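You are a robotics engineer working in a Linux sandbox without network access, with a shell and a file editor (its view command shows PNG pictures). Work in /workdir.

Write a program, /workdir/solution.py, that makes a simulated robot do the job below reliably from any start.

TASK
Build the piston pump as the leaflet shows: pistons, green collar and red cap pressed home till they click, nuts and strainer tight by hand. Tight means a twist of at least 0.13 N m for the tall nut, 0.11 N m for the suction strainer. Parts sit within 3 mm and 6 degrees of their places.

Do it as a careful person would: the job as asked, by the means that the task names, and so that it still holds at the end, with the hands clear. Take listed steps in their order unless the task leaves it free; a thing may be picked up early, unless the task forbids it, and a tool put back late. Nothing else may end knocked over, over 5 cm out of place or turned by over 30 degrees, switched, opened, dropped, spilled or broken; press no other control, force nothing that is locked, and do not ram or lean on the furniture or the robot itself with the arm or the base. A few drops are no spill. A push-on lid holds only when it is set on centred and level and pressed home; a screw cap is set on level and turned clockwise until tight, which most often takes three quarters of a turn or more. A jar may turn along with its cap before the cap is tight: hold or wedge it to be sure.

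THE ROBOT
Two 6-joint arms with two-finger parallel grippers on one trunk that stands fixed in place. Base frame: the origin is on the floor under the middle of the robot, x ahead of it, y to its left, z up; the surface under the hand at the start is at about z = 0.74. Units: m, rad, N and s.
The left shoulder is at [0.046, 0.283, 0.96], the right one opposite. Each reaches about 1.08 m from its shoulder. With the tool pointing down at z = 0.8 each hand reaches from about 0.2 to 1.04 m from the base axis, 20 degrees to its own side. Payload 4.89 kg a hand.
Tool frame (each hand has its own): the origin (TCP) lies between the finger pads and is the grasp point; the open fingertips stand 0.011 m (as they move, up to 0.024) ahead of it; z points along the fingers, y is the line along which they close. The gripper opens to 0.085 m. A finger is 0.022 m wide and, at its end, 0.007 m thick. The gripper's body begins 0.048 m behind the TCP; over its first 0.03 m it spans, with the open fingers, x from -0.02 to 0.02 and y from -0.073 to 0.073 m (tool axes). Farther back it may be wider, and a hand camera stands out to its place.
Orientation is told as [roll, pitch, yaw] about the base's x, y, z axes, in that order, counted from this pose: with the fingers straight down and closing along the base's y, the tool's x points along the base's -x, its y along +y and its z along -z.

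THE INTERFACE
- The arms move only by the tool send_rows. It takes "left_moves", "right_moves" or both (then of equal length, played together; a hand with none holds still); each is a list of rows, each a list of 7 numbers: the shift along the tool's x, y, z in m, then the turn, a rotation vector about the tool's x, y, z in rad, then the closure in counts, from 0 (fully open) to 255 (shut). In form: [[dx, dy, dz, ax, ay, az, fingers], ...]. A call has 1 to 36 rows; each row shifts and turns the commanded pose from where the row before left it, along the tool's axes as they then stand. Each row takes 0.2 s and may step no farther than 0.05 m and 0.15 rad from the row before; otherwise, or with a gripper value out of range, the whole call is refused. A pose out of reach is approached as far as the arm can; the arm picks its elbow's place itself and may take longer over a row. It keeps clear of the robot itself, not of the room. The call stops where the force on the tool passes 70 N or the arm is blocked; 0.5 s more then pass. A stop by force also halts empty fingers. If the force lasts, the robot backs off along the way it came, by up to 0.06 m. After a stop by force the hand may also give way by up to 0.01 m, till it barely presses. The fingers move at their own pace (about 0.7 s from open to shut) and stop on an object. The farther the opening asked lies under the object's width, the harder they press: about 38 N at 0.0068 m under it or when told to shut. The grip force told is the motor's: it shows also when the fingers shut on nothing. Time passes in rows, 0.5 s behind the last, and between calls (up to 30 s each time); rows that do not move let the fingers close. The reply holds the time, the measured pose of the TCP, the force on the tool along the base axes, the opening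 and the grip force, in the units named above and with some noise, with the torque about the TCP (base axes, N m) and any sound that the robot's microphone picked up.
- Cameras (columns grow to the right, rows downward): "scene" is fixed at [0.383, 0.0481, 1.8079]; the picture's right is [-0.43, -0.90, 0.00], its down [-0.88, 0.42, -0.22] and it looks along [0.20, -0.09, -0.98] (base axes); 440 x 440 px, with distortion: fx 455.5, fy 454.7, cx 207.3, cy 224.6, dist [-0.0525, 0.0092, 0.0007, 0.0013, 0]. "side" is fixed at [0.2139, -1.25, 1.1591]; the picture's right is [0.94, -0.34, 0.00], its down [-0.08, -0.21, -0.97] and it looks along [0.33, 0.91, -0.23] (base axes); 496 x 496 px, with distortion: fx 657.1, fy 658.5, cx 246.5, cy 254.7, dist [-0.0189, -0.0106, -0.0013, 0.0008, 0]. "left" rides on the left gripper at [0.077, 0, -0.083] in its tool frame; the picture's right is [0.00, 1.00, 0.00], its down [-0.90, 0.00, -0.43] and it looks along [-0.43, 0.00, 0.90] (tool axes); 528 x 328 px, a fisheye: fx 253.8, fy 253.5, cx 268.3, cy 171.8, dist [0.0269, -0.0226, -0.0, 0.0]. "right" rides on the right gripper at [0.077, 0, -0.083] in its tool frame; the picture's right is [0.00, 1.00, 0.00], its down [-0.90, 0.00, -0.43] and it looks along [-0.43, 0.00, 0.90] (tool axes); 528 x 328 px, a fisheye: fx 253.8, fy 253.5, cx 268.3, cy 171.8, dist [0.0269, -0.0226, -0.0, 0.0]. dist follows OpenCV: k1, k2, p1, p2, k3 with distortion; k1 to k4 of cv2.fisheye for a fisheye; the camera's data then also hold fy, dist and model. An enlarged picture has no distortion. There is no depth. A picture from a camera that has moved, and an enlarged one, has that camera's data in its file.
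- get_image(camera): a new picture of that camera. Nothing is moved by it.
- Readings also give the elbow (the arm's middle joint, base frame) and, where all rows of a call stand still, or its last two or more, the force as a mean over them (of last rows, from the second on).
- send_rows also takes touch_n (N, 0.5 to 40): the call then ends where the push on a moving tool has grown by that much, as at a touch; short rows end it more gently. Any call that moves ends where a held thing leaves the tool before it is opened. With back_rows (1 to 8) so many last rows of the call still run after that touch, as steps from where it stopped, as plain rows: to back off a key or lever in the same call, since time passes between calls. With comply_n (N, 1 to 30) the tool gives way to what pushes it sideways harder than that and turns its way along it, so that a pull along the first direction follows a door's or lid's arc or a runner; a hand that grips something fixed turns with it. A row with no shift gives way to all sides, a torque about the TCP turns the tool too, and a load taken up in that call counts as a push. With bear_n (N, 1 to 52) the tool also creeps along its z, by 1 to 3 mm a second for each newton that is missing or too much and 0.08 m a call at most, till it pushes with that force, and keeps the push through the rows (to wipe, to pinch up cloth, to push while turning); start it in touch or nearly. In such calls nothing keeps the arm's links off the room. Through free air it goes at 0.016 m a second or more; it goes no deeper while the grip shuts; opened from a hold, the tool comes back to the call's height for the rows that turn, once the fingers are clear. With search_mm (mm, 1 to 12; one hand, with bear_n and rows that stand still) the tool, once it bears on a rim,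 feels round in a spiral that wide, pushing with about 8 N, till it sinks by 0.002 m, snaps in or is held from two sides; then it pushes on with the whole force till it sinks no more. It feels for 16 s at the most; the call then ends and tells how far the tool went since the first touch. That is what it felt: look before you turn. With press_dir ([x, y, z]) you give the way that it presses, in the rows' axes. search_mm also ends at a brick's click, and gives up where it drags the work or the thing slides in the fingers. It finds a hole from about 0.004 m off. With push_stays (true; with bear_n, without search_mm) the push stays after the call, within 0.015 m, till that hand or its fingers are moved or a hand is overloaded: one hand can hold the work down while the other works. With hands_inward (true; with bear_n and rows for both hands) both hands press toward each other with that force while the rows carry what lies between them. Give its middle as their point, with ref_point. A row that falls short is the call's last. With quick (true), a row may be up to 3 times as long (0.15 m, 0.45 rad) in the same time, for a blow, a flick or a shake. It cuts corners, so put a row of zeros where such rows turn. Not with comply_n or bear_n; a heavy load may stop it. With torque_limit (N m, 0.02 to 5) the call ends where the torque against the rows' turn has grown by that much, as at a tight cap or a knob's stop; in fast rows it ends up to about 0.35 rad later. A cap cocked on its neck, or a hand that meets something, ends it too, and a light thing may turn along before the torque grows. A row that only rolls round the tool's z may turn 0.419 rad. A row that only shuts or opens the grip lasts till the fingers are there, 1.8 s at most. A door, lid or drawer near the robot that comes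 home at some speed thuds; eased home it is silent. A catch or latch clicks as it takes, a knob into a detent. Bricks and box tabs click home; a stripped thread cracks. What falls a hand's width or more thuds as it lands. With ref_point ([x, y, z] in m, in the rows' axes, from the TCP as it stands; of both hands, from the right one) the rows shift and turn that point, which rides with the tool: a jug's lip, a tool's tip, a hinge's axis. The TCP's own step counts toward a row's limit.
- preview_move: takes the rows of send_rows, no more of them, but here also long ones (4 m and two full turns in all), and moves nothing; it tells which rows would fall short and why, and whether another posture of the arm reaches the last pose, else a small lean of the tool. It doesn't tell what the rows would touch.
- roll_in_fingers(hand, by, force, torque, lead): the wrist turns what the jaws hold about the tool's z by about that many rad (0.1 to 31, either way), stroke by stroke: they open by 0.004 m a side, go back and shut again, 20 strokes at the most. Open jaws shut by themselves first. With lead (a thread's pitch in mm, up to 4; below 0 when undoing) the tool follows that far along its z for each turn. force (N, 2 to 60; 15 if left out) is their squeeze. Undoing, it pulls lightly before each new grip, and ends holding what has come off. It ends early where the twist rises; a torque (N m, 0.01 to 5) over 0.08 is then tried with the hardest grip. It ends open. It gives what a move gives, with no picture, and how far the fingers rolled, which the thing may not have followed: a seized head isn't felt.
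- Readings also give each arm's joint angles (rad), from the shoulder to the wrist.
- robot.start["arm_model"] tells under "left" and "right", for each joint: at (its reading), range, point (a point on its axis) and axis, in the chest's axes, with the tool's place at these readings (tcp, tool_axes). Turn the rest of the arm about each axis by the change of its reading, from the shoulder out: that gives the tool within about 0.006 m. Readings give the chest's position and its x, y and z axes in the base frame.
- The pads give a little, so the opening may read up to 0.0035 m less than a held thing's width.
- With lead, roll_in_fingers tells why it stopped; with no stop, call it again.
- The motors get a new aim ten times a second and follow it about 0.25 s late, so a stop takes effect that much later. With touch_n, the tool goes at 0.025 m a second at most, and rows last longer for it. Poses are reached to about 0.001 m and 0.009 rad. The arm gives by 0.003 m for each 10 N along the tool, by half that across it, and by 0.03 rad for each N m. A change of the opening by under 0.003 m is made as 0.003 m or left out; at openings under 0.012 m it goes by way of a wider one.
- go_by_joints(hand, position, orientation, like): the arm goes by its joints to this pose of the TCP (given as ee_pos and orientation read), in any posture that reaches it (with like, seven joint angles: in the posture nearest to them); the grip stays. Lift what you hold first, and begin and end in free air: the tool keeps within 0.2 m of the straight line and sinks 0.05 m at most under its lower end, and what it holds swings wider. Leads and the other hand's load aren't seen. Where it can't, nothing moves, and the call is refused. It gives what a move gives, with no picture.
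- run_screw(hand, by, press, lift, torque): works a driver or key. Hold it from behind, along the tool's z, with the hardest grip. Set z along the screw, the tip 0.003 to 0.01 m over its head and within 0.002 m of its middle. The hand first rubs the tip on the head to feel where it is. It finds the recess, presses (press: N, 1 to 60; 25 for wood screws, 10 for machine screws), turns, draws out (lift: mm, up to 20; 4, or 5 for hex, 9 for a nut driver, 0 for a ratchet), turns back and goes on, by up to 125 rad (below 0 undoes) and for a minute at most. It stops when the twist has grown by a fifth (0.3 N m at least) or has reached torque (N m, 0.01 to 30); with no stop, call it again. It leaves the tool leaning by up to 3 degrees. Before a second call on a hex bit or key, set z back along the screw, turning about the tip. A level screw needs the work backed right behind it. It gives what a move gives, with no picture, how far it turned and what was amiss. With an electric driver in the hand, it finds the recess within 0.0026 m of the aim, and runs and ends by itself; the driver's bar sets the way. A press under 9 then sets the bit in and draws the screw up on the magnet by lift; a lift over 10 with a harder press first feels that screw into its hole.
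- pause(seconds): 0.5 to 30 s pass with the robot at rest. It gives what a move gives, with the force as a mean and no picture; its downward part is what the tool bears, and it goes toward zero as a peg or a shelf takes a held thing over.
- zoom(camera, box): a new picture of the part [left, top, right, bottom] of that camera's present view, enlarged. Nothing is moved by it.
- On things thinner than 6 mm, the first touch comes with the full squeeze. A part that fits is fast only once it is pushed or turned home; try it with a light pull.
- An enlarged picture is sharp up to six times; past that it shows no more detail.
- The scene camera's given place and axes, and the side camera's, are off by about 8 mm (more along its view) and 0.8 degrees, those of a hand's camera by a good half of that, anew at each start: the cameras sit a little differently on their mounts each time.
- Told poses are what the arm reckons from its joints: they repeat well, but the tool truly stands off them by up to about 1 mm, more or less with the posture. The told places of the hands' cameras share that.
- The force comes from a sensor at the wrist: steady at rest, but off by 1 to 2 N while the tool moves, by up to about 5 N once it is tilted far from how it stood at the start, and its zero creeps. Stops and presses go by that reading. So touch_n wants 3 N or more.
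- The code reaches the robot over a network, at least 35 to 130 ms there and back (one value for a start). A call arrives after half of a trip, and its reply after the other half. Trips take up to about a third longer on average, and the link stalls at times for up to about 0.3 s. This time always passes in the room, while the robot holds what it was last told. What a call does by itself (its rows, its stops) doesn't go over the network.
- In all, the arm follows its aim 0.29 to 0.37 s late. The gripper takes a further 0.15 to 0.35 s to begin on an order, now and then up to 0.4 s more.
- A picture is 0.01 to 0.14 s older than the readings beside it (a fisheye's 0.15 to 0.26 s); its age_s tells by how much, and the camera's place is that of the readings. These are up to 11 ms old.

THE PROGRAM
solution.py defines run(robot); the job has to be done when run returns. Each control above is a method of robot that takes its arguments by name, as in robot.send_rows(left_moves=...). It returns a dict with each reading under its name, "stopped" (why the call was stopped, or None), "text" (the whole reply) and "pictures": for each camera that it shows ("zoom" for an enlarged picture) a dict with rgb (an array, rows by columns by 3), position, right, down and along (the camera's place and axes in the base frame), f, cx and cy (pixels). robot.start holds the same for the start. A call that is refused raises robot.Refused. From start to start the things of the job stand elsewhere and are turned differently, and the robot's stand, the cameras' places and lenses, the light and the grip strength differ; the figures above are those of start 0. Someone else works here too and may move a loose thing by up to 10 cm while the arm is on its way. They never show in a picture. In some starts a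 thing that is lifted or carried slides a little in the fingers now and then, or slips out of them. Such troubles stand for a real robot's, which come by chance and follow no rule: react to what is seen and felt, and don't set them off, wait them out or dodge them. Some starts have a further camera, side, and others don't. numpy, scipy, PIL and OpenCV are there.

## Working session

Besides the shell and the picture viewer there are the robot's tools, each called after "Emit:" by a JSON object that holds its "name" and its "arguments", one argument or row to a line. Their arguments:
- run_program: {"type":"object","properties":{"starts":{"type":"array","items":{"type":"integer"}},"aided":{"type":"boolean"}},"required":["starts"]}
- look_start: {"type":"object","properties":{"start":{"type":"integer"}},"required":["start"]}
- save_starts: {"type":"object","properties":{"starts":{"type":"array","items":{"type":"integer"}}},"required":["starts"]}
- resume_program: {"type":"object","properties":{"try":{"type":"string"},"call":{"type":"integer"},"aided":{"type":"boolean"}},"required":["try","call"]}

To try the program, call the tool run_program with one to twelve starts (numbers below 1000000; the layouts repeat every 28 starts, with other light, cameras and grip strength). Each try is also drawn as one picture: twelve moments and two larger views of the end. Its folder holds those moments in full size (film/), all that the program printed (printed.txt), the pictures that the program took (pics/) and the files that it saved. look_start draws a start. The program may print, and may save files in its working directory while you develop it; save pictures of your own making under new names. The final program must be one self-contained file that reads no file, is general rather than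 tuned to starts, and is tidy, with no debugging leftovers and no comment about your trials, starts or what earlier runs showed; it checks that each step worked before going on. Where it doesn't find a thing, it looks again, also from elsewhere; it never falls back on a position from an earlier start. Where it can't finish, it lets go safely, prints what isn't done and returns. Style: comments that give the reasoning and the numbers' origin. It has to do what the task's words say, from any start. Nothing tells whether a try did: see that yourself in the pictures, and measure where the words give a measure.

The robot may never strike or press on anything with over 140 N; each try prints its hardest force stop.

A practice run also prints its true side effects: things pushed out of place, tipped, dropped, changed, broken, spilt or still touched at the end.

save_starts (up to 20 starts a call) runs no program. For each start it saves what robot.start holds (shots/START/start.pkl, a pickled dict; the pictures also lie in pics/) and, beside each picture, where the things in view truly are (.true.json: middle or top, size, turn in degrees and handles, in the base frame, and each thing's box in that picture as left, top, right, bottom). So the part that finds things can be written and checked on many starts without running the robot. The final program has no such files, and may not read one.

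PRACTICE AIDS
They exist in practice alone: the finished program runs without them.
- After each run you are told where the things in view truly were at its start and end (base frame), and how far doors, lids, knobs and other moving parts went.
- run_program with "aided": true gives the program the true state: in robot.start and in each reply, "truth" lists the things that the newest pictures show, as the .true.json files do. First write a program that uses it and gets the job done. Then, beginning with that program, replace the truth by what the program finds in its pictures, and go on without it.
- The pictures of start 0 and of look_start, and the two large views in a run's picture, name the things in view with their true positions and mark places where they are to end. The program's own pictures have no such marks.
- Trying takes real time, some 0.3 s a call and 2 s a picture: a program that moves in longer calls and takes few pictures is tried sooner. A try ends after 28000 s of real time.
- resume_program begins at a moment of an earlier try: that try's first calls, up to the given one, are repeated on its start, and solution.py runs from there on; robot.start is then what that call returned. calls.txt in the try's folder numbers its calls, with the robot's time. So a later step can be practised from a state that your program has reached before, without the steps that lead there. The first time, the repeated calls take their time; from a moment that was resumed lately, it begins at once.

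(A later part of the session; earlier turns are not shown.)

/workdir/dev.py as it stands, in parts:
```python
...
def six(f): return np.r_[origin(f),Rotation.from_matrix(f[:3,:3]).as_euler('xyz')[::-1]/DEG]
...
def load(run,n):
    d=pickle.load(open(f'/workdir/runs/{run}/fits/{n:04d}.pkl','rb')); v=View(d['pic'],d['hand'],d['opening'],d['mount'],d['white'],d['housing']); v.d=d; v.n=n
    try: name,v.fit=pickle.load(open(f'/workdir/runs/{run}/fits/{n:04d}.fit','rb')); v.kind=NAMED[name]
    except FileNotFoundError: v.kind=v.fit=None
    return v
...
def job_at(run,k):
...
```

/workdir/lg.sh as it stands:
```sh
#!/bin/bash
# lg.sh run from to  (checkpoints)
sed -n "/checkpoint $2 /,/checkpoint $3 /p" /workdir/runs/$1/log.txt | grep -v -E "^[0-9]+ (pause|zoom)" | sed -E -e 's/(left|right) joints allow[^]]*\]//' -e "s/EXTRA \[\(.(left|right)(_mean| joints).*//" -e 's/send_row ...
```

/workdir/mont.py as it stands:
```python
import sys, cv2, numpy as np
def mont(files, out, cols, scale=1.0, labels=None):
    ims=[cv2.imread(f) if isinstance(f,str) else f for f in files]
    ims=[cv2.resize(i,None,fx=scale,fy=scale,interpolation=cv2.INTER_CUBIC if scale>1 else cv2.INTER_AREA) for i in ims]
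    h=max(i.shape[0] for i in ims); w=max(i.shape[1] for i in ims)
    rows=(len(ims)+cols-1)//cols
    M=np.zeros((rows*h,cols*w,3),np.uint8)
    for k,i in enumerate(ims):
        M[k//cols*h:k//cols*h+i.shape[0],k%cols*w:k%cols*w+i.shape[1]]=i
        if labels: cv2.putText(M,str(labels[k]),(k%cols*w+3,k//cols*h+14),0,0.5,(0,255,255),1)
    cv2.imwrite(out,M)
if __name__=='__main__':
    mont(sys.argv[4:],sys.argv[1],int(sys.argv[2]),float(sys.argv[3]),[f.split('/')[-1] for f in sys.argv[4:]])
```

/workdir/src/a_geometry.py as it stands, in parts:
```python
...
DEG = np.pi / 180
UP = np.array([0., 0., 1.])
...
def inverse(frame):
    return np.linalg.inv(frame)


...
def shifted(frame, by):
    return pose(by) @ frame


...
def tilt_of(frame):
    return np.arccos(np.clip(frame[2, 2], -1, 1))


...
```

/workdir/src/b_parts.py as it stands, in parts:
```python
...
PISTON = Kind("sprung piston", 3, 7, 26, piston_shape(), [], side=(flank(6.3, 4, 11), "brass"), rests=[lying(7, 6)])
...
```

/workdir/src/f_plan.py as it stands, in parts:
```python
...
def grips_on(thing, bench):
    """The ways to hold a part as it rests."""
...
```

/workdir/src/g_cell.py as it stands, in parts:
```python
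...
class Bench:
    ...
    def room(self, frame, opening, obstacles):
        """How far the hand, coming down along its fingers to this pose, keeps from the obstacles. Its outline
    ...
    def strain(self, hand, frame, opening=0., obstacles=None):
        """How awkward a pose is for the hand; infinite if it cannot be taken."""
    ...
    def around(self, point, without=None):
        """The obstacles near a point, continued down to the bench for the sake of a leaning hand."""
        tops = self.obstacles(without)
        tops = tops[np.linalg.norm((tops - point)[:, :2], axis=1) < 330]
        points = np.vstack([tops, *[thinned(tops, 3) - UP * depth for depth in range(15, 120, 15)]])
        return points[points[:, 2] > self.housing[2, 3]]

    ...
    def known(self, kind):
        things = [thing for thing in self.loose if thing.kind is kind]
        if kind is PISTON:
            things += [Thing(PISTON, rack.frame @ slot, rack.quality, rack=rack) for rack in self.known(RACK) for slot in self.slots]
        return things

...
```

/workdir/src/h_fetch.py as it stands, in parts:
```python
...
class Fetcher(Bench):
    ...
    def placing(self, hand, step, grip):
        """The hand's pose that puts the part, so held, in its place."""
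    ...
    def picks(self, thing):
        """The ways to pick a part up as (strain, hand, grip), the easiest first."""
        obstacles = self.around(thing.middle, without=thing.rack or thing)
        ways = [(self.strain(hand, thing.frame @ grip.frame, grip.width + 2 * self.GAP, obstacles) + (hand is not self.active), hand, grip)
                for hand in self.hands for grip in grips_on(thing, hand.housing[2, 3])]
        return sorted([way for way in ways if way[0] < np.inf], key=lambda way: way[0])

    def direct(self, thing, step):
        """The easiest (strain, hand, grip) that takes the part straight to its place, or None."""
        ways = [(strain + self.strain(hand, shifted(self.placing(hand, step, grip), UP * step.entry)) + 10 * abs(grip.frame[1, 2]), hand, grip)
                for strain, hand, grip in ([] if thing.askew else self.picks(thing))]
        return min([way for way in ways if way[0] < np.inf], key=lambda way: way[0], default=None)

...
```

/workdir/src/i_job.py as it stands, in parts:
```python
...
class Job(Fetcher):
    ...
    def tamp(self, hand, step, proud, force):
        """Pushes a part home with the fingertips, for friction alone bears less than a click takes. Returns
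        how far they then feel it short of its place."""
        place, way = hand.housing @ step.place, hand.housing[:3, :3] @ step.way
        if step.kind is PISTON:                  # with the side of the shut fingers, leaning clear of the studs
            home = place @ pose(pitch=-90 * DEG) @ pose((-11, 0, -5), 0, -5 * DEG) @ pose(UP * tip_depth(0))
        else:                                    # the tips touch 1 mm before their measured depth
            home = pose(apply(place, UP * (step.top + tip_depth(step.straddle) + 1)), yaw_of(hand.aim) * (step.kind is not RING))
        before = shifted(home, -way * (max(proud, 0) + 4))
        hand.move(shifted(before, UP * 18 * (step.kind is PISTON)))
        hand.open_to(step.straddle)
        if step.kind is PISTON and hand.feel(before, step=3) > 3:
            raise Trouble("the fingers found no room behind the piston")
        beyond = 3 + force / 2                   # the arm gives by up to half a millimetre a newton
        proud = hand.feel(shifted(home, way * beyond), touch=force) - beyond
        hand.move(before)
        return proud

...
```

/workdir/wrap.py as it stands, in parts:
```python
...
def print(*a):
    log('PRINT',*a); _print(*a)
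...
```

```bash
cd /workdir && cat > d1.py <<'E'
from dev import *
for run,k in (('021_start11',5),('021_start22',4),('021_start11',4)):
    j,steps=job_at(run,k)
    print(run,k,'slots',len(j.slots),[ (t.kind.name,round(t.quality,2)) for t in j.loose])
    for t in j.known(PISTON):
        print(' piston',six(inverse(j.housing)@t.frame),'askew',t.askew,tilt_of(t.frame)/DEG,tilt_of(PISTON.rests[0][0])/DEG)
        obs=j.around(t.middle,without=t.rack)
        for h in j.hands:
            for g in grips_on(t,h.housing[2,3]):
                f=t.frame@g.frame
                print('   ',h.side,six(f),'strain0',round(j.strain(h,f),1),'room',round(j.room(f,g.width+8,obs),1),'place',round(j.strain(h,shifted(j.placing(h,steps[k],g),UP*14)),1))
E
python d1.py; W=300 ./lg.sh 021_start22 4 9 | head -30
```

```text
021_start11 5 slots 3 [('cam bearing', 0.98), ('red cap', 0.97), ('collector ring', 0.96), ('piston rack', 0.93), ('green collar', 0.93), ('tall nut', 0.9), ('tall nut', 0.87), ('tall nut', 0.86), ('suction strainer', 0.85), ('transfer tube', 0.77), ('camshaft', 0.76), ('transfer tube', 0.73), ('transfer tube', 0.57)]
 piston [ 86.99 189.54  16.79   0.01  87.    -0.  ] askew False 87.00000000433212 96.0
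    left [612.17 129.17 774.56   2.86 -16.68 -12.52] strain0 0.1 room 15.9 place 2.1
    left [612.14 125.27 774.97  -0.15 -17.    -0.  ] strain0 0.1 room 17.2 place 2.0
    left [612.15 121.37 774.56  -3.16 -16.68  12.52] strain0 0.2 room 16.9 place 1.9
    right [612.17 129.17 774.56   2.86 -16.68 -12.52] strain0 0.4 room 15.9 place 1.5
    right [612.14 125.27 774.97  -0.15 -17.    -0.  ] strain0 0.3 room 17.2 place 1.5
    right [612.15 121.37 774.56  -3.16 -16.68  12.52] strain0 0.3 room 16.9 place 1.5
 piston [ 86.98 235.54  16.79   0.01  87.    -0.  ] askew False 87.00000000433212 96.0
    left [612.29 175.17 774.56   2.86 -16.68 -12.52] strain0 0.1 room 60.9 place 2.1
    left [612.26 171.27 774.97  -0.15 -17.    -0.  ] strain0 0.1 room 63.2 place 2.0
    left [612.27 167.37 774.56  -3.16 -16.68  12.52] strain0 0.1 room 55.7 place 1.9
    right [612.29 175.17 774.56   2.86 -16.68 -12.52] strain0 0.4 room 60.9 place 1.5
    right [612.26 171.27 774.97  -0.15 -17.    -0.  ] strain0 0.3 room 63.2 place 1.5
    right [612.27 167.37 774.56  -3.16 -16.68  12.52] strain0 0.4 room 55.7 place 1.5
 piston [ 86.97 281.54  16.79   0.01  87.    -0.  ] askew False 87.00000000433212 96.0
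    left [612.42 221.17 774.56   2.86 -16.68 -12.52] strain0 0.1 room 77.6 place 2.1
    left [612.38 217.27 774.97  -0.15 -17.    -0.  ] strain0 0.1 room 74.5 place 2.0
    left [612.4  213.37 774.56  -3.16 -16.68  12.52] strain0 0.1 room 69.5 place 1.9
    right [612.42 221.17 774.56   2.86 -16.68 -12.52] strain0 0.8 room 77.6 place 1.5
    right [612.38 217.27 774.97  -0.15 -17.    -0.  ] strain0 0.4 room 74.5 place 1.5
    right [612.4  213.37 774.56  -3.16 -16.68  12.52] strain0 0.4 room 69.5 place 1.5
021_start22 4 slots 3 [('piston rack', 0.96), ('cam bearing', 0.96), ('red cap', 0.96), ('green collar', 0.95), ('collector ring', 0.93), ('suction strainer', 0.88), ('tall nut', 0.85), ('tall nut', 0.84), ('tall nut', 0.83), ('transfer tube', 0.75), ('transfer tube', 0.71), ('camshaft', 0.7), ('transfer tube', 0.65)]
 piston [ 86.39 189.37  16.81   0.02  87.    -0.  ] askew False 87.00000002216505 96.0
    left [863.05 226.19 773.27   2.87 -16.68 -12.52] strain0 0.0 room 58.3 place 0.2
    left [863.01 222.29 773.68  -0.14 -17.     0.  ] strain0 0.0 room 53.9 place 0.2
    left [863.03 218.39 773.27  -3.15 -16.68  12.52] strain0 0.1 room 42.6 place 0.2
    right [863.05 226.19 773.27   2.87 -16.68 -12.52] strain0 inf room 58.3 place 0.9
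    right [863.01 222.29 773.68  -0.14 -17.     0.  ] strain0 inf room 53.9 place 0.3
    right [863.03 218.39 773.27  -3.15 -16.68  12.52] strain0 inf room 42.6 place 0.2
 piston [ 86.37 235.37  16.81   0.02  87.    -0.  ] askew False 87.00000002216505 96.0
    left [863.16 272.19 773.27   2.87 -16.68 -12.52] strain0 0.0 room 46.0 place 0.2
    left [863.13 268.29 773.68  -0.14 -17.     0.  ] strain0 0.0 room 59.0 place 0.2
    left [863.14 264.39 773.27  -3.15 -16.68  12.52] strain0 0.0 room 58.6 place 0.2
    right [863.16 272.19 773.27   2.87 -16.68 -12.52] strain0 inf room 46.0 place 0.9
    right [863.13 268.29 773.68  -0.14 -17.     0.  ] strain0 inf room 59.0 place 0.3
    right [863.14 264.39 773.27  -3.15 -16.68  12.52] strain0 inf room 58.6 place 0.2
 piston [ 86.36 281.37  16.81   0.02  87.    -0.  ] askew False 87.00000002216505 96.0
    left [863.28 318.19 773.27   2.87 -16.68 -12.52] strain0 0.0 room 55.2 place 0.2
    left [863.25 314.29 773.68  -0.14 -17.     0.  ] strain0 0.0 room 59.0 place 0.2
    left [863.26 310.39 773.27  -3.15 -16.68  12.52] strain0 0.0 room 60.7 place 0.2
    right [863.28 318.19 773.27   2.87 -16.68 -12.52] strain0 inf room 55.2 place 0.9
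    right [863.25 314.29 773.68  -0.14 -17.     0.  ] strain0 inf room 59.0 place 0.3
    right [863.26 310.39 773.27  -3.15 -16.68  12.52] strain0 inf room 60.7 place 0.2
021_start11 4 slots 3 [('cam bearing', 0.98), ('red cap', 0.97), ('collector ring', 0.96), ('piston rack', 0.96), ('green collar', 0.93), ('tall nut', 0.9), ('tall nut', 0.87), ('tall nut', 0.86), ('suction strainer', 0.85), ('transfer tube', 0.77), ('camshaft', 0.76), ('transfer tube', 0.73), ('transfer tube', 0.57)]
 piston [ 90.42 187.55  15.61   0.32  87.    -0.  ] askew False 87.00000002912543 96.0
    left [615.54 126.95 773.38   3.16 -16.68 -12.52] strain0 0.1 room 14.5 place 0.3
    left [615.53 123.05 773.79   0.15 -17.     0.  ] strain0 0.2 room 15.1 place 0.3
    left [615.56 119.15 773.38  -2.86 -16.68  12.52] strain0 0.2 room 14.6 place 0.3
    right [615.54 126.95 773.38   3.16 -16.68 -12.52] strain0 0.4 room 14.5 place 0.3
    right [615.53 123.05 773.79   0.15 -17.     0.  ] strain0 0.3 room 15.1 place 0.2
    right [615.56 119.15 773.38  -2.86 -16.68  12.52] strain0 0.3 room 14.6 place 0.2
 piston [ 90.16 233.55  15.61   0.32  87.    -0.  ] askew False 87.00000002912543 96.0
    left [615.42 172.95 773.38   3.16 -16.68 -12.52] strain0 0.1 room 58.9 place 0.3
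    left [615.41 169.05 773.79   0.15 -17.     0.  ] strain0 0.1 room 60.9 place 0.3
    left [615.44 165.15 773.38  -2.86 -16.68  12.52] strain0 0.2 room 51.8 place 0.3
    right [615.42 172.95 773.38   3.16 -16.68 -12.52] strain0 0.4 room 58.9 place 0.3
    right [615.41 169.05 773.79   0.15 -17.     0.  ] strain0 0.3 room 60.9 place 0.2
    right [615.44 165.15 773.38  -2.86 -16.68  12.52] strain0 0.3 room 51.8 place 0.2
 piston [ 89.91 279.55  15.61   0.32  87.    -0.  ] askew False 87.00000002912543 96.0
    left [615.3  218.95 773.38   3.16 -16.68 -12.52] strain0 0.1 room 80.2 place 0.3
    left [615.28 215.05 773.79   0.15 -17.     0.  ] strain0 0.1 room 77.3 place 0.3
    left [615.32 211.15 773.38  -2.86 -16.68  12.52] strain0 0.1 room 67.7 place 0.3
    right [615.3  218.95 773.38   3.16 -16.68 -12.52] strain0 0.8 room 80.2 place 0.3
    right [615.28 215.05 773.79   0.15 -17.     0.  ] strain0 0.4 room 77.3 place 0.2
    right [615.32 211.15 773.38  -2.86 -16.68  12.52] strain0 0.4 room 67.7 place 0.2
==== checkpoint 4 call 155 real 285s
156 left=8 c=255 | t260 at[-26. 0.7 167.8 0.3 -0.3 -0.3] err[0.4 0.6 0.2] F[0. 0.1 -0.1] Tq[-0.02 -0.03 0.] w0.0 f35.6 
157 left=1 c=0 | t262 at[-26. 0.6 167.7 0.2 -0.3 -0.3] err[0.2 0.2 0.] F[0.1 -0.2 0.1] Tq[0.03 -0.01 0.] w84.8 f0.1 
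 housing moved [-0.13 -0.26 0.02]
 <plan> ('sprung piston', None, None, None)
160 left=10 c=0 | t266 at[106.4 236.7 181.8 0.1 0.2 -0.2] err[-0.3 1.1 -0.9] F[0.3 0. -0.6] Tq[0. 0.01 0.] w84.8 f0.0 
 fit@162 piston rack scan 0.91 q 0.97 in housing [107. 235.8 -0. 0. 0. -0.] in hand [0.9 -0.1 -181.8 -0.1 -0.1 0.1]
 <plan> ('sprung piston', None, None, None)
PRINT Attempt 1: the fingers have no way to get at the sprung piston.
163 left=1 c=0 | t268 at[106.4 236.3 181.8 0.1 0.1 -0.1] err[-0.3 0.7 -0.9] F[-0.3 -0.3 -0.3] Tq[0.05 -0.07 0.] w84.8 f0.0 
164 left=5 c=0 | t270 at[59. 236.2 319.7 0.1 0. -0.1] err[-0.3 0. -0.3] F[0.1 -0.3 -1.4] Tq[0.04 0. 0.] w84.8 f0.1 
 <survey> (array([107., 236.]), [])
 <plan> ('sprung piston', None, None, None)
167 left=5 c=0 | t273 at[107.1 235.6 182.4 0.1 0.2 -0.1] err[0. -0.2 -0.2] F[0. -0.3 -0.2] Tq[0.04 -0.02 0.02] w84.8 f0.0 
 fit@169 piston rack scan 0.90 q 0.97 in housing [107.3 235.5 -0. 0. 0. -0.] in hand [0.8 -0.1 -182.3 -0.1 -0.1 0.1]
 <plan> ('sprung piston', None, None, None)
PRINT Attempt 2: the fingers have no way to get at the sprung piston.
170 left=1 c=0 | t275 at[106.8 235.9 182.2 0.1 0.1 -0.1] err[-0.2 0.1 -0.4] F[0.4 -0.9 0.] Tq[0.13 0.04 0.01] w84.8 f0.0 
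171 left=5 c=0 | t277 at[59.6 235.7 319.9 0.1 0.1 -0.1] err[0.3 -0.2 -0.1] F[0.3 0.5 0.] Tq[-0.06 0.02 0.01] w84.8 f0.1 
 <survey> (array([107., 236.]), [])
 <plan> ('sprung piston', None, None, None)
174 left=5 c=0 | t280 at[108.1 235.8 182.2 0.1 -0.2 -0.] err[0.8 0.2 -0.5] F[0.1 -0.3 0.] Tq[0.04 0. 0.02] w84.8 f0.1 
 fit@176 piston rack scan 0.89 q 0.97 in housing [107.1 235.9 -0. -0. 0. -0.] in hand [-1.4 0. -182.5 -0.2 0.2 -0.]
 <plan> ('sprung piston', None, None, None)
PRINT Attempt 3: the fingers have no way to get at the sprung piston.
177 left=1 c=0 | t282 at[107.9 235.9 182.3 0.1 -0.2 -0.] err[0.6 0.3 -0.4] F[0.1 0. -0.2] Tq[0.01 0. 0.01] w84.8 f0.0 
178 left=5 c=0 | t284 at[58.5 235.7 319.9 0.1 -0.3 -0.] err[-0.8 -0.1 -0.1] F[-0.3 -0.5 -0.7] Tq[0.06 -0.07 0.] w84.8 f0.1 
 <survey> (array([109., 236.]), [])
 <plan> ('sprung piston', None, None, None)
181 left=5 c=0 | t287 at[107.6 235.7 182.9 0.1 -0.2 -0.] err[0.5 -0.2 0.3] F[-1. 0.2 0.4] Tq[-0.03 -0.17 0.01] w84.8 f0.0 
```

```bash
cd /workdir && cat > d1.py <<'E'
from dev import *
for run,k in (('021_start11',5),('021_start22',4),('021_start11',4)):
    j,steps=job_at(run,k)
    for t in j.known(PISTON):
        print(run,k,[(round(a,2),h.side) for a,h,g in j.picks(t)],j.direct(t,steps[k]), j.leaflet-j.housing[0,3])
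E
python d1.py;  W=300 ./lg.sh 021_start11 4 9 | head -50
```

```text
021_start11 5 [(np.float64(0.32), 'right'), (np.float64(0.33), 'right'), (np.float64(0.36), 'right'), (np.float64(1.14), 'left'), (np.float64(1.15), 'left'), (np.float64(1.19), 'left')] (np.float64(1.8276964555469526), <dev.Hand object at 0x7f1910937610>, <dev.Grip object at 0x7f18f92a0830>) 185.95661238153912
021_start11 5 [(np.float64(0.35), 'right'), (np.float64(0.35), 'right'), (np.float64(0.38), 'right'), (np.float64(1.1), 'left'), (np.float64(1.11), 'left'), (np.float64(1.15), 'left')] (np.float64(1.851686489011055), <dev.Hand object at 0x7f1910937610>, <dev.Grip object at 0x7f18f92a0830>) 185.95661238153912
021_start11 5 [(np.float64(0.37), 'right'), (np.float64(0.38), 'right'), (np.float64(0.78), 'right'), (np.float64(1.06), 'left'), (np.float64(1.07), 'left'), (np.float64(1.11), 'left')] (np.float64(1.8737353921780193), <dev.Hand object at 0x7f1910937610>, <dev.Grip object at 0x7f18f92a0830>) 185.95661238153912
021_start22 4 [(np.float64(0.04), 'left'), (np.float64(0.05), 'left'), (np.float64(0.07), 'left')] (np.float64(0.20762006871143146), <dev.Hand object at 0x7f18f9757250>, <dev.Grip object at 0x7f18f92a0830>) 144.6990774463352
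021_start22 4 [(np.float64(0.01), 'left'), (np.float64(0.02), 'left'), (np.float64(0.04), 'left')] (np.float64(0.17797232884639463), <dev.Hand object at 0x7f18f9757250>, <dev.Grip object at 0x7f18f92a0830>) 144.6990774463352
021_start22 4 [(np.float64(0.02), 'left'), (np.float64(0.03), 'left'), (np.float64(0.05), 'left')] (np.float64(0.18745981493979993), <dev.Hand object at 0x7f18f9757250>, <dev.Grip object at 0x7f18f92a0830>) 144.6990774463352
021_start11 4 [(np.float64(0.32), 'right'), (np.float64(0.32), 'right'), (np.float64(0.35), 'right'), (np.float64(1.15), 'left'), (np.float64(1.15), 'left'), (np.float64(1.19), 'left')] (np.float64(0.5381238498721292), <dev.Hand object at 0x7f1913d0fd10>, <dev.Grip object at 0x7f18f92a0830>) 186.0001146615332
021_start11 4 [(np.float64(0.34), 'right'), (np.float64(0.35), 'right'), (np.float64(0.38), 'right'), (np.float64(1.11), 'left'), (np.float64(1.11), 'left'), (np.float64(1.15), 'left')] (np.float64(0.5623003620747377), <dev.Hand object at 0x7f1913d0fd10>, <dev.Grip object at 0x7f18f92a0830>) 186.0001146615332
021_start11 4 [(np.float64(0.36), 'right'), (np.float64(0.37), 'right'), (np.float64(0.77), 'right'), (np.float64(1.06), 'left'), (np.float64(1.07), 'left'), (np.float64(1.11), 'left')] (np.float64(0.5845415270942971), <dev.Hand object at 0x7f1913d0fd10>, <dev.Grip object at 0x7f18f92a0830>) 186.0001146615332
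==== checkpoint 4 call 183 real 339s
184 right=8 c=255 | t316 at[-26.2 0.4 167.7 0.3 0.2 -0.3] err[-0.1 0.4 -0.] F[0.2 -0.5 0.7] Tq[0.07 -0.01 -0.04] w0.0 f25.7 
185 right=1 c=0 | t318 at[-26.1 0.4 167.7 0.3 0.2 -0.2] err[0. 0.2 -0.] F[0.2 -0.3 0.9] Tq[0.06 -0.02 -0.03] w84.8 f0.1 
 housing moved [0.04 0.18 0.]
 <plan> ('sprung piston', None, None, None)
188 right=10 c=0 | t322 at[110.1 234.4 180.6 0.3 0.3 -0.3] err[-0.2 0.9 -0.9] F[0.1 -0.3 0.] Tq[0.05 -0.01 0.] w84.8 f0.0 
 fit@190 piston rack scan 0.82 q 0.93 in housing [107.2 235.5 -0. 0. -0. -0.] in hand [-2.5 2.2 -180.9 -0.3 -0.2 0.2]
 <plan> ('sprung piston', 'right', array([2.86, -16.68, -12.52]), None)
191 right=1 c=189 | t325 at[110.2 234.1 180.9 0.3 0.2 -0.2] err[-0. 0.3 -0.3] F[0.1 -0.4 0.2] Tq[0.05 -0.01 -0.02] w22.1 f0.1 
192 right=7 c=189 | t327 at[72.7 289.1 50.4 3. -16.6 -12.3] err[-0.4 0.3 -0.3] F[-0.4 0.1 0.8] Tq[0.06 -0.05 -0.01] w22.1 f0.1 
193 right=1 c=189 | t328 at[72.8 289. 50.6 3. -16.6 -12.3] err[-0.3 0.2 -0.1] F[-0.6 0.1 0.9] Tq[0.08 -0.08 0.01] w22.1 f0.2 
194 right=6 touch_n=5.0 c=189 | t330 at[78.1 285.3 34.2 3.1 -16.7 -12.8] err[-0. -0.2 -0.5] F[-0.4 0.4 1.2] Tq[-0.01 -0.03 0.01] w22.1 f0.1 
195 right=1 c=255 | t331 at[78.1 285.2 34.2 3.1 -16.7 -12.8] err[-0. -0.3 -0.5] F[-0.5 -0.4 1.1] Tq[0.02 -0.03 0.02] w13.7 f30.7 
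196 right=6 touch_n=10 c=255 | t333 at[61.6 285.5 33.7 3.1 -16.7 -12.8] err[0.5 0.1 -0.1] F[-0.2 -1. 0.5] Tq[0.2 -0.04 0.04] w13.7 f30.7 
 <grasp> ('sprung piston', array([3.28, 0.09, -19.66, 138.11, 71.4 , 139.66]))
197 right=17 c=255 | t338 at[-1.5 4.3 91.1 3.2 -13.8 -12.9] err[0.5 0.5 0.3] F[0.3 0. 0.5] Tq[0.04 0.01 -0.01] w13.7 f30.3 
 fit@199 sprung piston scan 0.41 q 0.45 in housing [4.6 0.9 75.4 -10.9 88.8 -11.2] in hand [2. 0. -17.1 135.6 72.3 137.]
 <measure> [3.28 0.09 -19.66 138.11 71.4 139.66]
200 right=1 c=255 | t340 at[-2.1 4.2 67. 3.1 -13.7 -12.9] err[-0.1 0.4 1.2] F[-1.8 -1.5 4.5] Tq[0.09 -0.06 0.04] w13.7 f30.8 
201 right=1 c=255 | t341 at[-2.1 4.1 67. 3.1 -13.8 -12.9] err[-0.1 0.3 1.2] F[-0.9 -0.9 3.8] Tq[0.13 -0.1 0.04] w13.7 f30.6 
202 right=1 c=255 | t342 at[-2.1 4. 66.9 3.1 -13.7 -12.4] err[-0.1 0.2 1.1] F[-2.4 -2.2 6.5] Tq[0.09 -0.05 0.06] w13.7 f31.0 
203 right=12 touch_n=7 c=255 | t343 at[0.5 4.5 66.8 3. -13.9 -12.3] err[-14.5 0.8 1.] F[1. -0.1 3.9] Tq[0.1 -0.08 0.03] w13.7 f30.9 || stopped in row 4: TOUCH EXTRA [('stopped in row 4 (right hand)', "the force on the tool changed by as much as was asked; the commanded pose now lies on the row's lin
204 right=8 bear_n=9 search_mm=3.5 press_dir=[-0.97 -0. 0.25] c=255 | t347 at[15.7 3.7 66.6 3.1 -11.4 -12.5] err[15.2 -0.9 -0.2] F[-3.5 0.6 0.6] Tq[-0.01 -0.04 0.01] w13.7 f30.6 || the right tool went since the first touch: [0.0124, -0.001, 0.0] / stopped in row 8: it sank and bears again, or is hel
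 <insert> ('sprung piston', np.float64(-0.7))
205 right=1 c=192 | t349 at[16.1 3.7 67.4 3.3 -11.6 -12.4] err[0.4 0. 0.8] F[-4.9 -2.4 2.7] Tq[0.18 -0.16 0.17] w20.4 f0.0 
206 right=1 c=192 | t350 at[12.9 7.6 83.5 3.1 -11.5 -12.5] err[0.8 0.3 0.] F[-0.2 -0.3 0.5] Tq[0.11 -0.04 0.02] w20.8 f0.0 
207 right=4 c=192 | t351 at[5.2 0.3 85.1 0. -5.3 -0.1] err[-0.7 0.3 0.] F[0.2 -0.2 0.4] Tq[0.05 0. -0.02] w20.8 f0.1 
208 right=1 c=255 | t353 at[5.3 0.2 85. 0. -5.3 -0.] err[-0.2 0. -0.1] F[0.3 -0.3 0.] Tq[0.04 0.02 -0.03] w0.0 f25.3 
209 right=7 touch_n=5.0 c=255 | t355 at[5.5 0.4 66.8 0. -5.3 -0.] err[-0.4 0.4 -0.3] F[0.7 -0.1 0.4] Tq[0.01 0.09 -0.01] w0.0 f25.2 
210 right=13 touch_n=25 c=255 | t358 at[11.7 0.3 67.7 0.1 -4.3 -0.] err[-13.7 0.3 0.6] F[-2.5 -1. 1.4] Tq[0.01 -0.05 -0.02] w0.0 f21.3 || heard: snap / stopped in row 11: TOUCH EXTRA [('heard', 'snap'), ('stopped in row 11 (right hand)', "the force on the tool changed by as much as was asked; the co
211 right=1 c=255 | t359 at[7.2 -0.4 66.4 0.2 -5.9 -0.1] err[1.3 -0.4 -0.7] F[0.2 -0.1 0.5] Tq[0.05 0.02 0.01] w0.0 f24.6 
 <tamp> ('sprung piston', -1.8, 'snap')
==== checkpoint 5 call 211 real 408s
212 right=5 c=255 | t360 at[-26.4 0.2 167.2 0.2 0.1 -0.1] err[-0.4 0.1 -0.5] F[0.7 0.1 -0.1] Tq[-0.01 0.08 -0.02] w0.0 f24.7 
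213 right=1 c=0 | t362 at[-26.3 0.2 167.1 0.2 0.2 -0.1] err[-0.1 0.1 -0.4] F[0.8 0.2 0.] Tq[-0.04 0.07 -0.02] w85.2 f0.1 
 housing moved [0.38 -0.13 0.03]
 <plan> ('sprung piston', 'right', array([2.86, -16.68, -12.52]), None)
216 right=10 c=0 | t366 at[108.1 235.1 183. 2.5 0.1 -0.] err[1.1 -0.5 0.3] F[0.4 0.4 0.6] Tq[-0.07 0.03 0.] w85.2 f0.1 
 fit@218 piston rack scan 0.88 q 0.93 in housing [106.7 235.3 -0. -0. -0. -0.] in hand [-1.5 0.2 -183.1 -2.6 -0. -0.1]
 <plan> ('sprung piston', None, None, None)
PRINT Attempt 1: the fingers have no way to get at the sprung piston.
219 right=1 c=0 | t369 at[108.3 234.8 183.1 3.1 -0. 0.1] err[1.3 -0.8 0.4] F[0.2 0.1 0.3] Tq[-0.03 0. -0.01] w85.2 f0.0 
220 right=26 c=0 | t375 at[-134. -486.4 308.5 0.3 0.1 0.4] err[-1.3 -0.2 -1.6] F[0.5 0.1 0.2] Tq[-0.04 0.07 -0.03] w85.2 f0.1 
221 left=15 c=0 | t379 at[56.7 235.2 321.1 -0.3 -0. 0.1] err[-1. -0.7 -0.1] F[1. -0.2 -0.1] Tq[0.04 0.15 0.01] w85.2 f0.0 
 <survey> (array([109., 235.]), [('transfer tube', 0.77, array([-83., -400., 15.]), 0), ('transfer tube', 0.73, array([-168., -142., 15.]), 0), ('transfer tube', 0.57, array([-118., 71., 8.]), 90)])
 <plan> ('sprung piston', None, None, None)
224 left=5 c=0 | t382 at[104.8 236.2 184.1 -0.3 -0. 0.1] err[-0.2 -0.1 0.2] F[0.3 -0.4 0.] Tq[0.06 0.03 0.01] w85.2 f0.0 
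 fit@226 piston rack scan 0.88 q 0.96 in housing [108. 234.4 -0. 0. -0. -0.] in hand [2.9 -2. -184.3 0.3 0.1 -0.1]
 <plan> ('sprung piston', None, None, None)
PRINT Attempt 2: the fingers have no way to get at the sprung piston.
```

```bash
cd /workdir && cat src/[a-z]_*.py > /tmp/cat.py; diff /tmp/cat.py solution.py | cut -c1-200 | head -20; ls runs/021_start22 runs/021_start22/fits | head -80; cat build.py
```

```text
979c979
<         self.tray, self.bare = np.zeros((0, 3)), np.zeros((0, 3))     # points on the nuts' tray; on free mat
---
>         self.blue, self.bare = np.zeros((0, 3)), np.zeros((0, 3))     # points on tray and rack; on free mat
992c992
<         return np.vstack([self.tray, apply(self.housing, self.pump()), *things])
---
>         return np.vstack([self.blue, apply(self.housing, self.pump()), *things])
1101,1103c1101
<         self.tray = thinned(np.vstack([self.tray, patch_points(view, names == "blue", 1, TRAY_TOP)]), (3, 3, 0.5))
<         for rack in self.known(RACK):            # it is as blue as the tray
<             self.tray = self.tray[np.linalg.norm(self.tray - rack.middle, axis=1) > 110]
---
>         self.blue = thinned(np.vstack([self.blue, patch_points(view, names == "blue", 1, TRAY_TOP)]), (3, 3, 0.5))
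1535a1534,1654
> 
> STUB=None
> 
> STOP=19
> STATE=None
runs/021_start22:
calls.txt
film
film.png
fits
log.txt
pics
printed.txt
solution.py
state00.pkl
state01.pkl
state02.pkl
state03.pkl
state04.pkl

runs/021_start22/fits:
0004.jpg
0004.pkl
0007.jpg
0007.pkl
0010.jpg
0010.pkl
0013.jpg
0013.pkl
0016.jpg
0016.pkl
0019.jpg
0019.pkl
0023.jpg
0023.pkl
0026.jpg
0026.pkl
0029.jpg
0029.pkl
0032.jpg
0032.pkl
0035.jpg
0035.pkl
0038.jpg
0038.pkl
0041.jpg
0041.pkl
0044.jpg
0044.pkl
0047.jpg
0047.pkl
0051.jpg
0051.pkl
0054.jpg
0054.pkl
0057.jpg
0057.pkl
0060.jpg
0060.pkl
0064.fit
0064.jpg
0064.pkl
0068.jpg
0068.pkl
0073.fit
0073.jpg
0073.pkl
0085.jpg
0085.pkl
0088.fit
0088.jpg
0088.pkl
0092.jpg
0092.pkl
0097.fit
0097.jpg
0097.pkl
0109.jpg
0109.pkl
0112.fit
0112.jpg
0112.pkl
0117.jpg
0117.pkl
0122.fit
#!/usr/bin/env python3
"""build.py final | build.py STOP [run_dir checkpoint] [+extra.py]"""
import sys,glob,pickle,base64,zlib
src=''.join(open(f).read() for f in sorted(glob.glob('/workdir/src/[a-z]_*.py')))
args=[a for a in sys.argv[1:] if not a.startswith('+')]; extra=''.join(open(a[1:]).read() for a in sys.argv[1:] if a.startswith('+'))
if args[0]!='final':
    state=None
    if len(args)>1:
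        raw=open(f'/workdir/runs/{args[1]}/state{int(args[2]):02d}.pkl','rb').read()
        state=base64.b64encode(zlib.compress(raw)).decode()
        print('resume',args[1],'call',pickle.loads(raw)['n'])
    stub=pickle.load(open('/workdir/shots/0/start.pkl','rb')); stub['pictures']={k:{**v,'rgb':v['rgb']*0} for k,v in stub['pictures'].items() if k in('left','right')}
    src+=f'\nSTUB={base64.b64encode(zlib.compress(pickle.dumps(stub))).decode() if state else None!r}\n'
    src+=f'\nSTOP={int(args[0])}\nSTATE={state!r}\n'+open('/workdir/wrap.py').read()+extra
compile(src,'solution.py','exec'); open('/workdir/solution.py','w').write(src)
```

```bash
cd /workdir && cat tr.py t17.py; python - <<'E'
import json,glob
d=json.load(open(glob.glob('/workdir/shots/22/pics/*scene*.true.json')[0]))
print(type(d)); 
for t in (d if isinstance(d,list) else d['things']): print(t.get('name'), t.get('middle') or t.get('top'), t.get('size'))
E
```

```text
import json,glob,numpy as np
def truth(i):
    th={}
    for f in glob.glob(f'/workdir/shots/{i}/pics/*.true.json'):
        for t in json.load(open(f))['things']: th[(t['name'],tuple(t['centre']))]=t
    T={}
    for t in th.values(): T.setdefault(t['name'],[]).append(t)
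    return T
from dev import *
from tr import truth
import sys
class R:
    Refused=Exception
    def __init__(s,i): s.start=pickle.load(open(f'shots/{i}/start.pkl','rb'))
for i in range(28):
    T=truth(i); j=Job(R(i)); t0=time.time()
    P=np.array([p['centre'] for p in T.get('sprung piston',[])])*1e3
    hs=[k for k in T if 'housing' in k]
    if hs: H=np.array(T[hs[0]][0]['centre'])*1e3
    elif len(P)==3: H=P.mean(0)-(102,234,0)
    else: print(i,'no housing',len(P)); continue
    j.housing=pose((H[0],H[1],740)); j.leaflet=H[0]+195
    for h in j.hands: h.housing=j.housing
    j.loose=[Thing(RACK,j.housing@pose((109,234,0)))]
    j.tray=grid(70,3)+H*[1,1,0]+(20,-215,756)
    j.bare=np.array([(x,y,0) for x in range(-200,180,30) for y in range(-600,550,30)])+origin(j.housing)
    for n,ts in T.items():
        if n in NAMED and n!='sprung piston':
            k=NAMED[n]
            for t in ts:
                c=np.array(t['centre'])*1e3; tilt=0 if k is ELEMENT else t['tilt']; tilt=min(tilt,180-tilt)
                f=pose(c,t['yaw']*DEG,tilt*DEG)@pose(-k.middle)
                j.loose.append(Thing(k,f,level=16*(t['foot_top_z'][0]>.75)))
    out=[]
    for st in leaflet():
        th=j.known(st.kind)
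        if th:
            t=max(th,key=lambda t:-(j.direct(t,st) or [99])[0]); h,g,r=j.plan(t,st)
            if h is None: out.append(f'{st.kind.name}:NONE{np.round(t.middle-origin(j.housing))}')
            else:
                room=j.room(t.frame@g.frame,g.width+8,j.around(t.middle,t.rack or t))
                out.append(h.side[0]+(f'({st.kind.name[-6:]} room {room:.0f})' if room<3 and st.kind is not NUT else '')+(f'({st.kind.name[-6:]} tilt {tilt_of(t.frame)/DEG:.0f} {np.round(t.middle-origin(j.housing))[:2]}->{np.round(origin(r)-origin(j.housing))[:2]} lean {tilt_of(r@g.frame)/DEG:.0f})' if r is not None else '')); j.active=h
            if t.rack: j.slots=[s for s in j.slots if not np.allclose(t.rack.frame@s,t.frame)]
            else: j.loose.remove(t)
        else: out.append('-')
        j.fitted.append(st)
    print(i,np.round(H[:2]),' '.join(out),f'{time.time()-t0:.0f}s')
<class 'dict'>
main bearing None [0.042, 0.042, 0.012]
camshaft None [0.031, 0.031, 0.064]
cam bearing None [0.038, 0.038, 0.014]
pump element None [0.026, 0.03, 0.032]
transfer tube None [0.015, 0.015, 0.03]
pump element None [0.026, 0.03, 0.032]
transfer tube None [0.015, 0.015, 0.03]
pump element None [0.026, 0.03, 0.032]
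transfer tube None [0.015, 0.015, 0.03]
collector ring None [0.132, 0.132, 0.029]
sprung piston None [0.014, 0.014, 0.026]
tall nut None [0.02, 0.017, 0.012]
sprung piston None [0.014, 0.014, 0.026]
tall nut None [0.02, 0.017, 0.012]
sprung piston None [0.014, 0.014, 0.026]
tall nut None [0.02, 0.017, 0.012]
```

```bash
cd /workdir && python mont.py v/a.png 4 0.9 runs/021_start22/fits/00{35,38,41,44,47,51,54,57}.jpg && ls shots/22/pics
```

```text
000_left.json
000_left.png
000_left.true.json
000_right.json
000_right.png
000_right.true.json
000_scene.json
000_scene.png
000_scene.true.json
000_side.json
000_side.png
000_side.true.json
```

View /workdir/v/a.png

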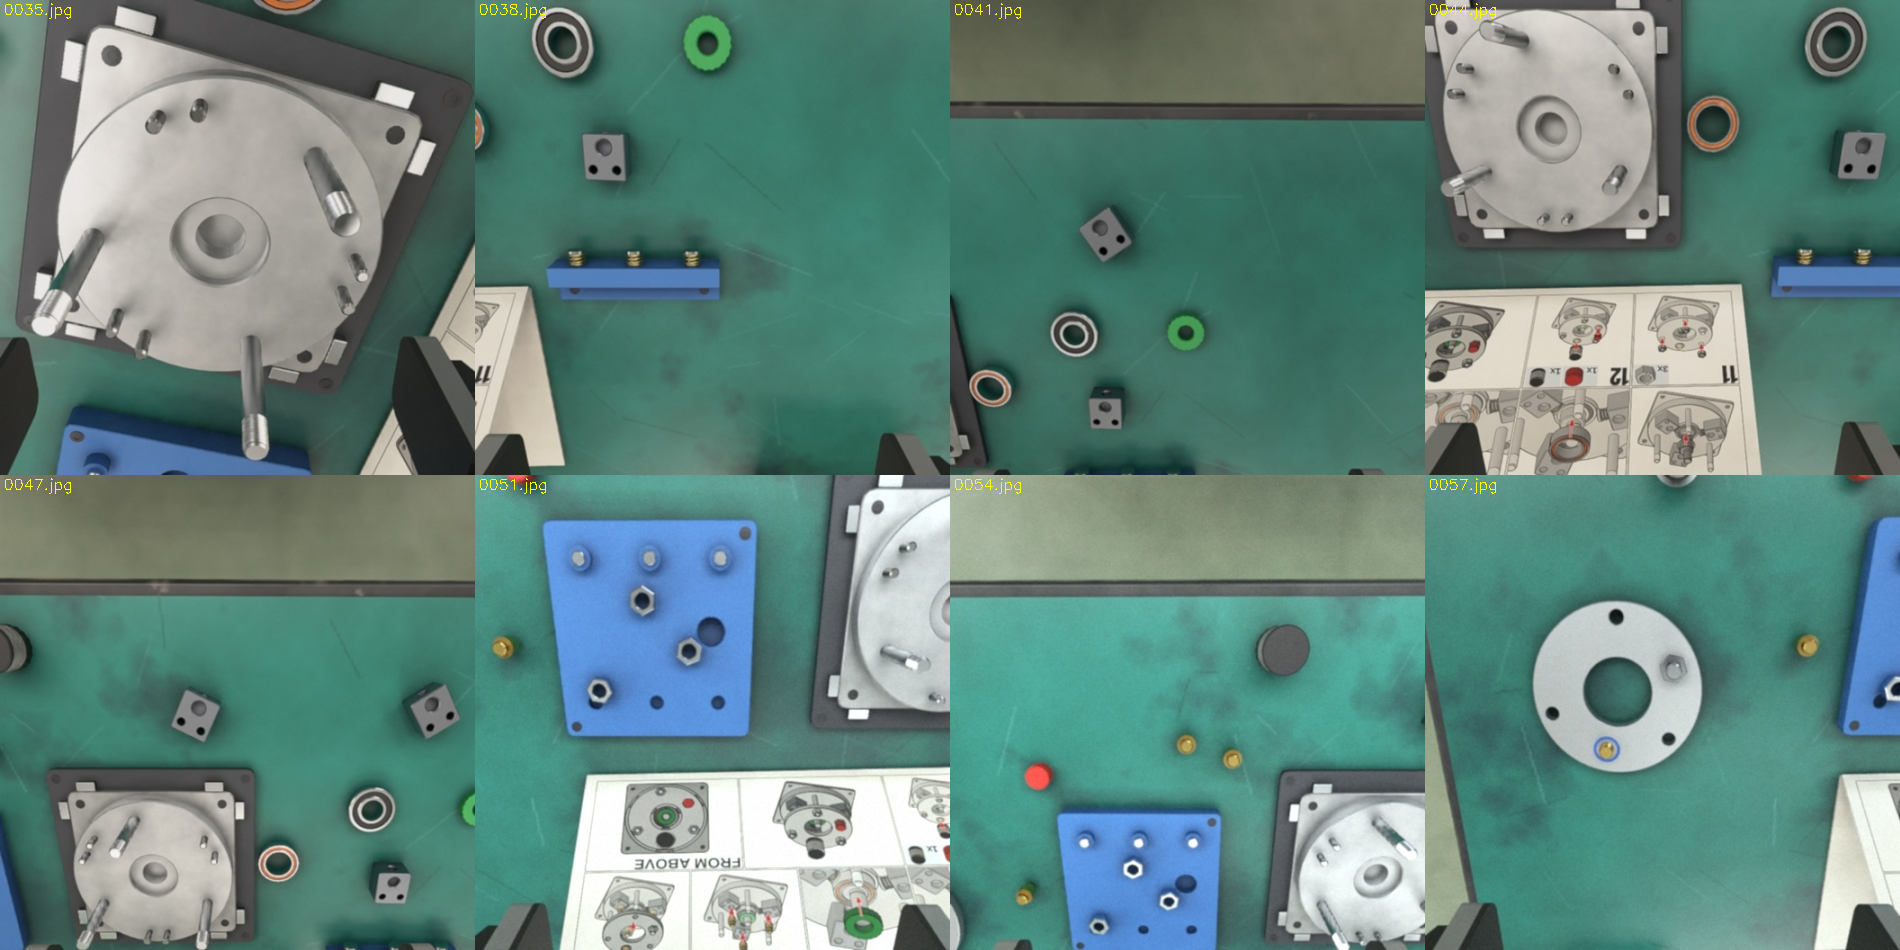

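```bash
cd /workdir && sed -i 's/pose((-11, 0, -5), 0, -5 \* DEG)/pose((-9.5, 0, -5), 0, -5 * DEG)/' src/i_job.py && grep -n "9.5, 0, -5" src/i_job.py && ./build.py 20
```

```text
54:            home = place @ pose(pitch=-90 * DEG) @ pose((-9.5, 0, -5), 0, -5 * DEG) @ pose(UP * tip_depth(0))
```

Emit:
{"name": "run_program", "arguments": {
  "starts": [11,22]
}}

```text
start 11: the program ran to its end; ended at 1625 s after 1081 calls; force stops 0; side effects: none; picture: runs/022_start11/film.png
truly, at the start (base frame, m): main bearing middle [0.653, -0.077, 0.746], turned 103.0 degrees; camshaft middle [0.349, -0.098, 0.772], turned 97.0 degrees; cam bearing middle [0.591, 0.072, 0.747], turned 80.0 degrees; pump element middle [0.553, 0.145, 0.753], turned 173.0 degrees; transfer tube middle [0.417, 0.006, 0.747], turned -101.0 degrees; pump element middle [0.437, 0.068, 0.753], turned -169.0 degrees; transfer tube middle [0.368, -0.208, 0.755], turned 165.0 degrees; pump element middle [0.56, 0.269, 0.753], turned -145.0 degrees; transfer tube middle [0.453, -0.465, 0.755], turned 83.0 degrees; collector ring middle [0.601, -0.447, 0.755], turned -110.0 degrees; sprung piston middle [0.635, 0.216, 0.758], turned -90.0 degrees; tall nut middle [0.569, -0.247, 0.762], turned -70.0 degrees; sprung piston middle [0.635, 0.17, 0.758], turned -90.0 degrees; tall nut middle [0.55, -0.291, 0.762], turned -105.0 degrees; sprung piston middle [0.635, 0.124, 0.758], turned -90.0 degrees; tall nut middle [0.503, -0.328, 0.77], turned -90.0 degrees
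truly, at the end (base frame, m): main bearing middle [0.535, -0.065, 0.773], turned 103.0 degrees; camshaft middle [0.349, -0.098, 0.772], turned 97.0 degrees; cam bearing middle [0.591, 0.072, 0.747], turned 80.0 degrees; pump element middle [0.51, -0.02, 0.787], turned -39.0 degrees; transfer tube middle [0.417, 0.006, 0.747], turned -101.0 degrees; pump element middle [0.586, -0.065, 0.787], turned 163.0 degrees; transfer tube middle [0.368, -0.208, 0.755], turned 165.0 degrees; pump element middle [0.51, -0.109, 0.787], turned 49.0 degrees; transfer tube middle [0.453, -0.465, 0.755], turned 83.0 degrees; collector ring middle [0.601, -0.447, 0.755], turned -110.0 degrees; sprung piston middle [0.517, -0.033, 0.788], turned 30.0 degrees; tall nut middle [0.569, -0.247, 0.762], turned -70.0 degrees; sprung piston middle [0.404, -0.053, 0.747], turned -59.0 degrees; tall nut middle [0.55, -0.291, 0.762], turned -105.0 degrees; sprung piston middle [0.571, -0.065, 0.788], turned -90.0 degrees; tall nut middle [0.503, -0.328, 0.77], turned -90.0 degrees
Attempt 1: the sprung piston does not go into its place.
solution.py:1478: UserWarning: Gimbal lock detected. Setting third angle to zero since it is not possible to uniquely determine all angles.
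  found = best_fit(view, kind, results[:2], [0.3, 0.3, 2, 0.02, 0.02, 0.05], others=others)
Attempt 1: no sprung piston was found.
Attempt 2: no sprung piston was found.
Attempt 3: no sprung piston was found.
Attempt 4: no sprung piston was found.
Attempt 5: no sprung piston was found.
Attempt 6: no sprung piston was found.
Attempt 7: no sprung piston was found.
Given up: no sprung piston was found.
Not done: sprung piston, camshaft, cam bearing, green collar, transfer tube, transfer tube, transfer tube, collector ring, tall nut, tall nut, tall nut, red cap, suction strainer.
fitted 6 calls 1081 real 1719

start 22: the program ran to its end; ended at 1434 s after 750 calls; force stops 0; side effects: none; picture: runs/022_start22/film.png
truly, at the start (base frame, m): main bearing middle [0.73, 0.231, 0.746], turned 31.0 degrees; camshaft middle [0.698, -0.389, 0.772], turned -172.0 degrees; cam bearing middle [0.782, 0.148, 0.747], turned 77.0 degrees; pump element middle [0.647, 0.078, 0.753], turned 155.0 degrees; transfer tube middle [0.668, -0.138, 0.755], turned 74.0 degrees; pump element middle [0.643, 0.268, 0.753], turned -146.0 degrees; transfer tube middle [0.68, -0.1, 0.755], turned 168.0 degrees; pump element middle [0.803, 0.255, 0.753], turned 179.0 degrees; transfer tube middle [0.811, -0.292, 0.755], turned 102.0 degrees; collector ring middle [0.847, -0.433, 0.755], turned -103.0 degrees; sprung piston middle [0.885, 0.316, 0.758], turned -90.0 degrees; tall nut middle [0.813, -0.154, 0.762], turned -129.0 degrees; sprung piston middle [0.885, 0.27, 0.758], turned -90.0 degrees; tall nut middle [0.841, -0.222, 0.762], turned -97.0 degrees; sprung piston middle [0.885, 0.224, 0.758], turned -90.0 degrees; tall nut middle [0.779, -0.186, 0.762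], turned -63.0 degrees
truly, at the end (base frame, m): main bearing middle [0.785, 0.035, 0.773], turned 30.0 degrees; camshaft middle [0.785, 0.033, 0.789], turned -90.0 degrees; cam bearing middle [0.785, 0.033, 0.788], turned 167.0 degrees; pump element middle [0.759, -0.01, 0.787], turned 62.0 degrees; transfer tube middle [0.763, 0.073, 0.808], turned 103.0 degrees; pump element middle [0.76, 0.079, 0.787], turned -44.0 degrees; transfer tube middle [0.829, 0.034, 0.808], turned -163.0 degrees; pump element middle [0.836, 0.034, 0.787], turned -169.0 degrees; transfer tube middle [0.763, -0.003, 0.808], turned 101.0 degrees; collector ring middle [0.785, 0.034, 0.829], turned -90.0 degrees; sprung piston middle [0.767, 0.066, 0.788], turned 30.0 degrees; tall nut middle [0.812, -0.013, 0.833], turned 25.0 degrees; sprung piston middle [0.821, 0.034, 0.788], turned -90.0 degrees; tall nut middle [0.731, 0.023, 0.833], turned 18.0 degrees; sprung piston middle [0.767, 0.003, 0.788], turned 150.0 degrees; tall nut middle [0.813, 0.082, 0.833], turned 62.0 degrees
solution.py:585: UserWarning: Gimbal lock detected. Setting third angle to zero since it is not possible to uniquely determine all angles.
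  found.append(best_fit(view, kind, results[:5], leeway, others=others))
Attempt 1: the tall nut does not go into its place.
The pump is built.
fitted 19 calls 750 real 2263
```

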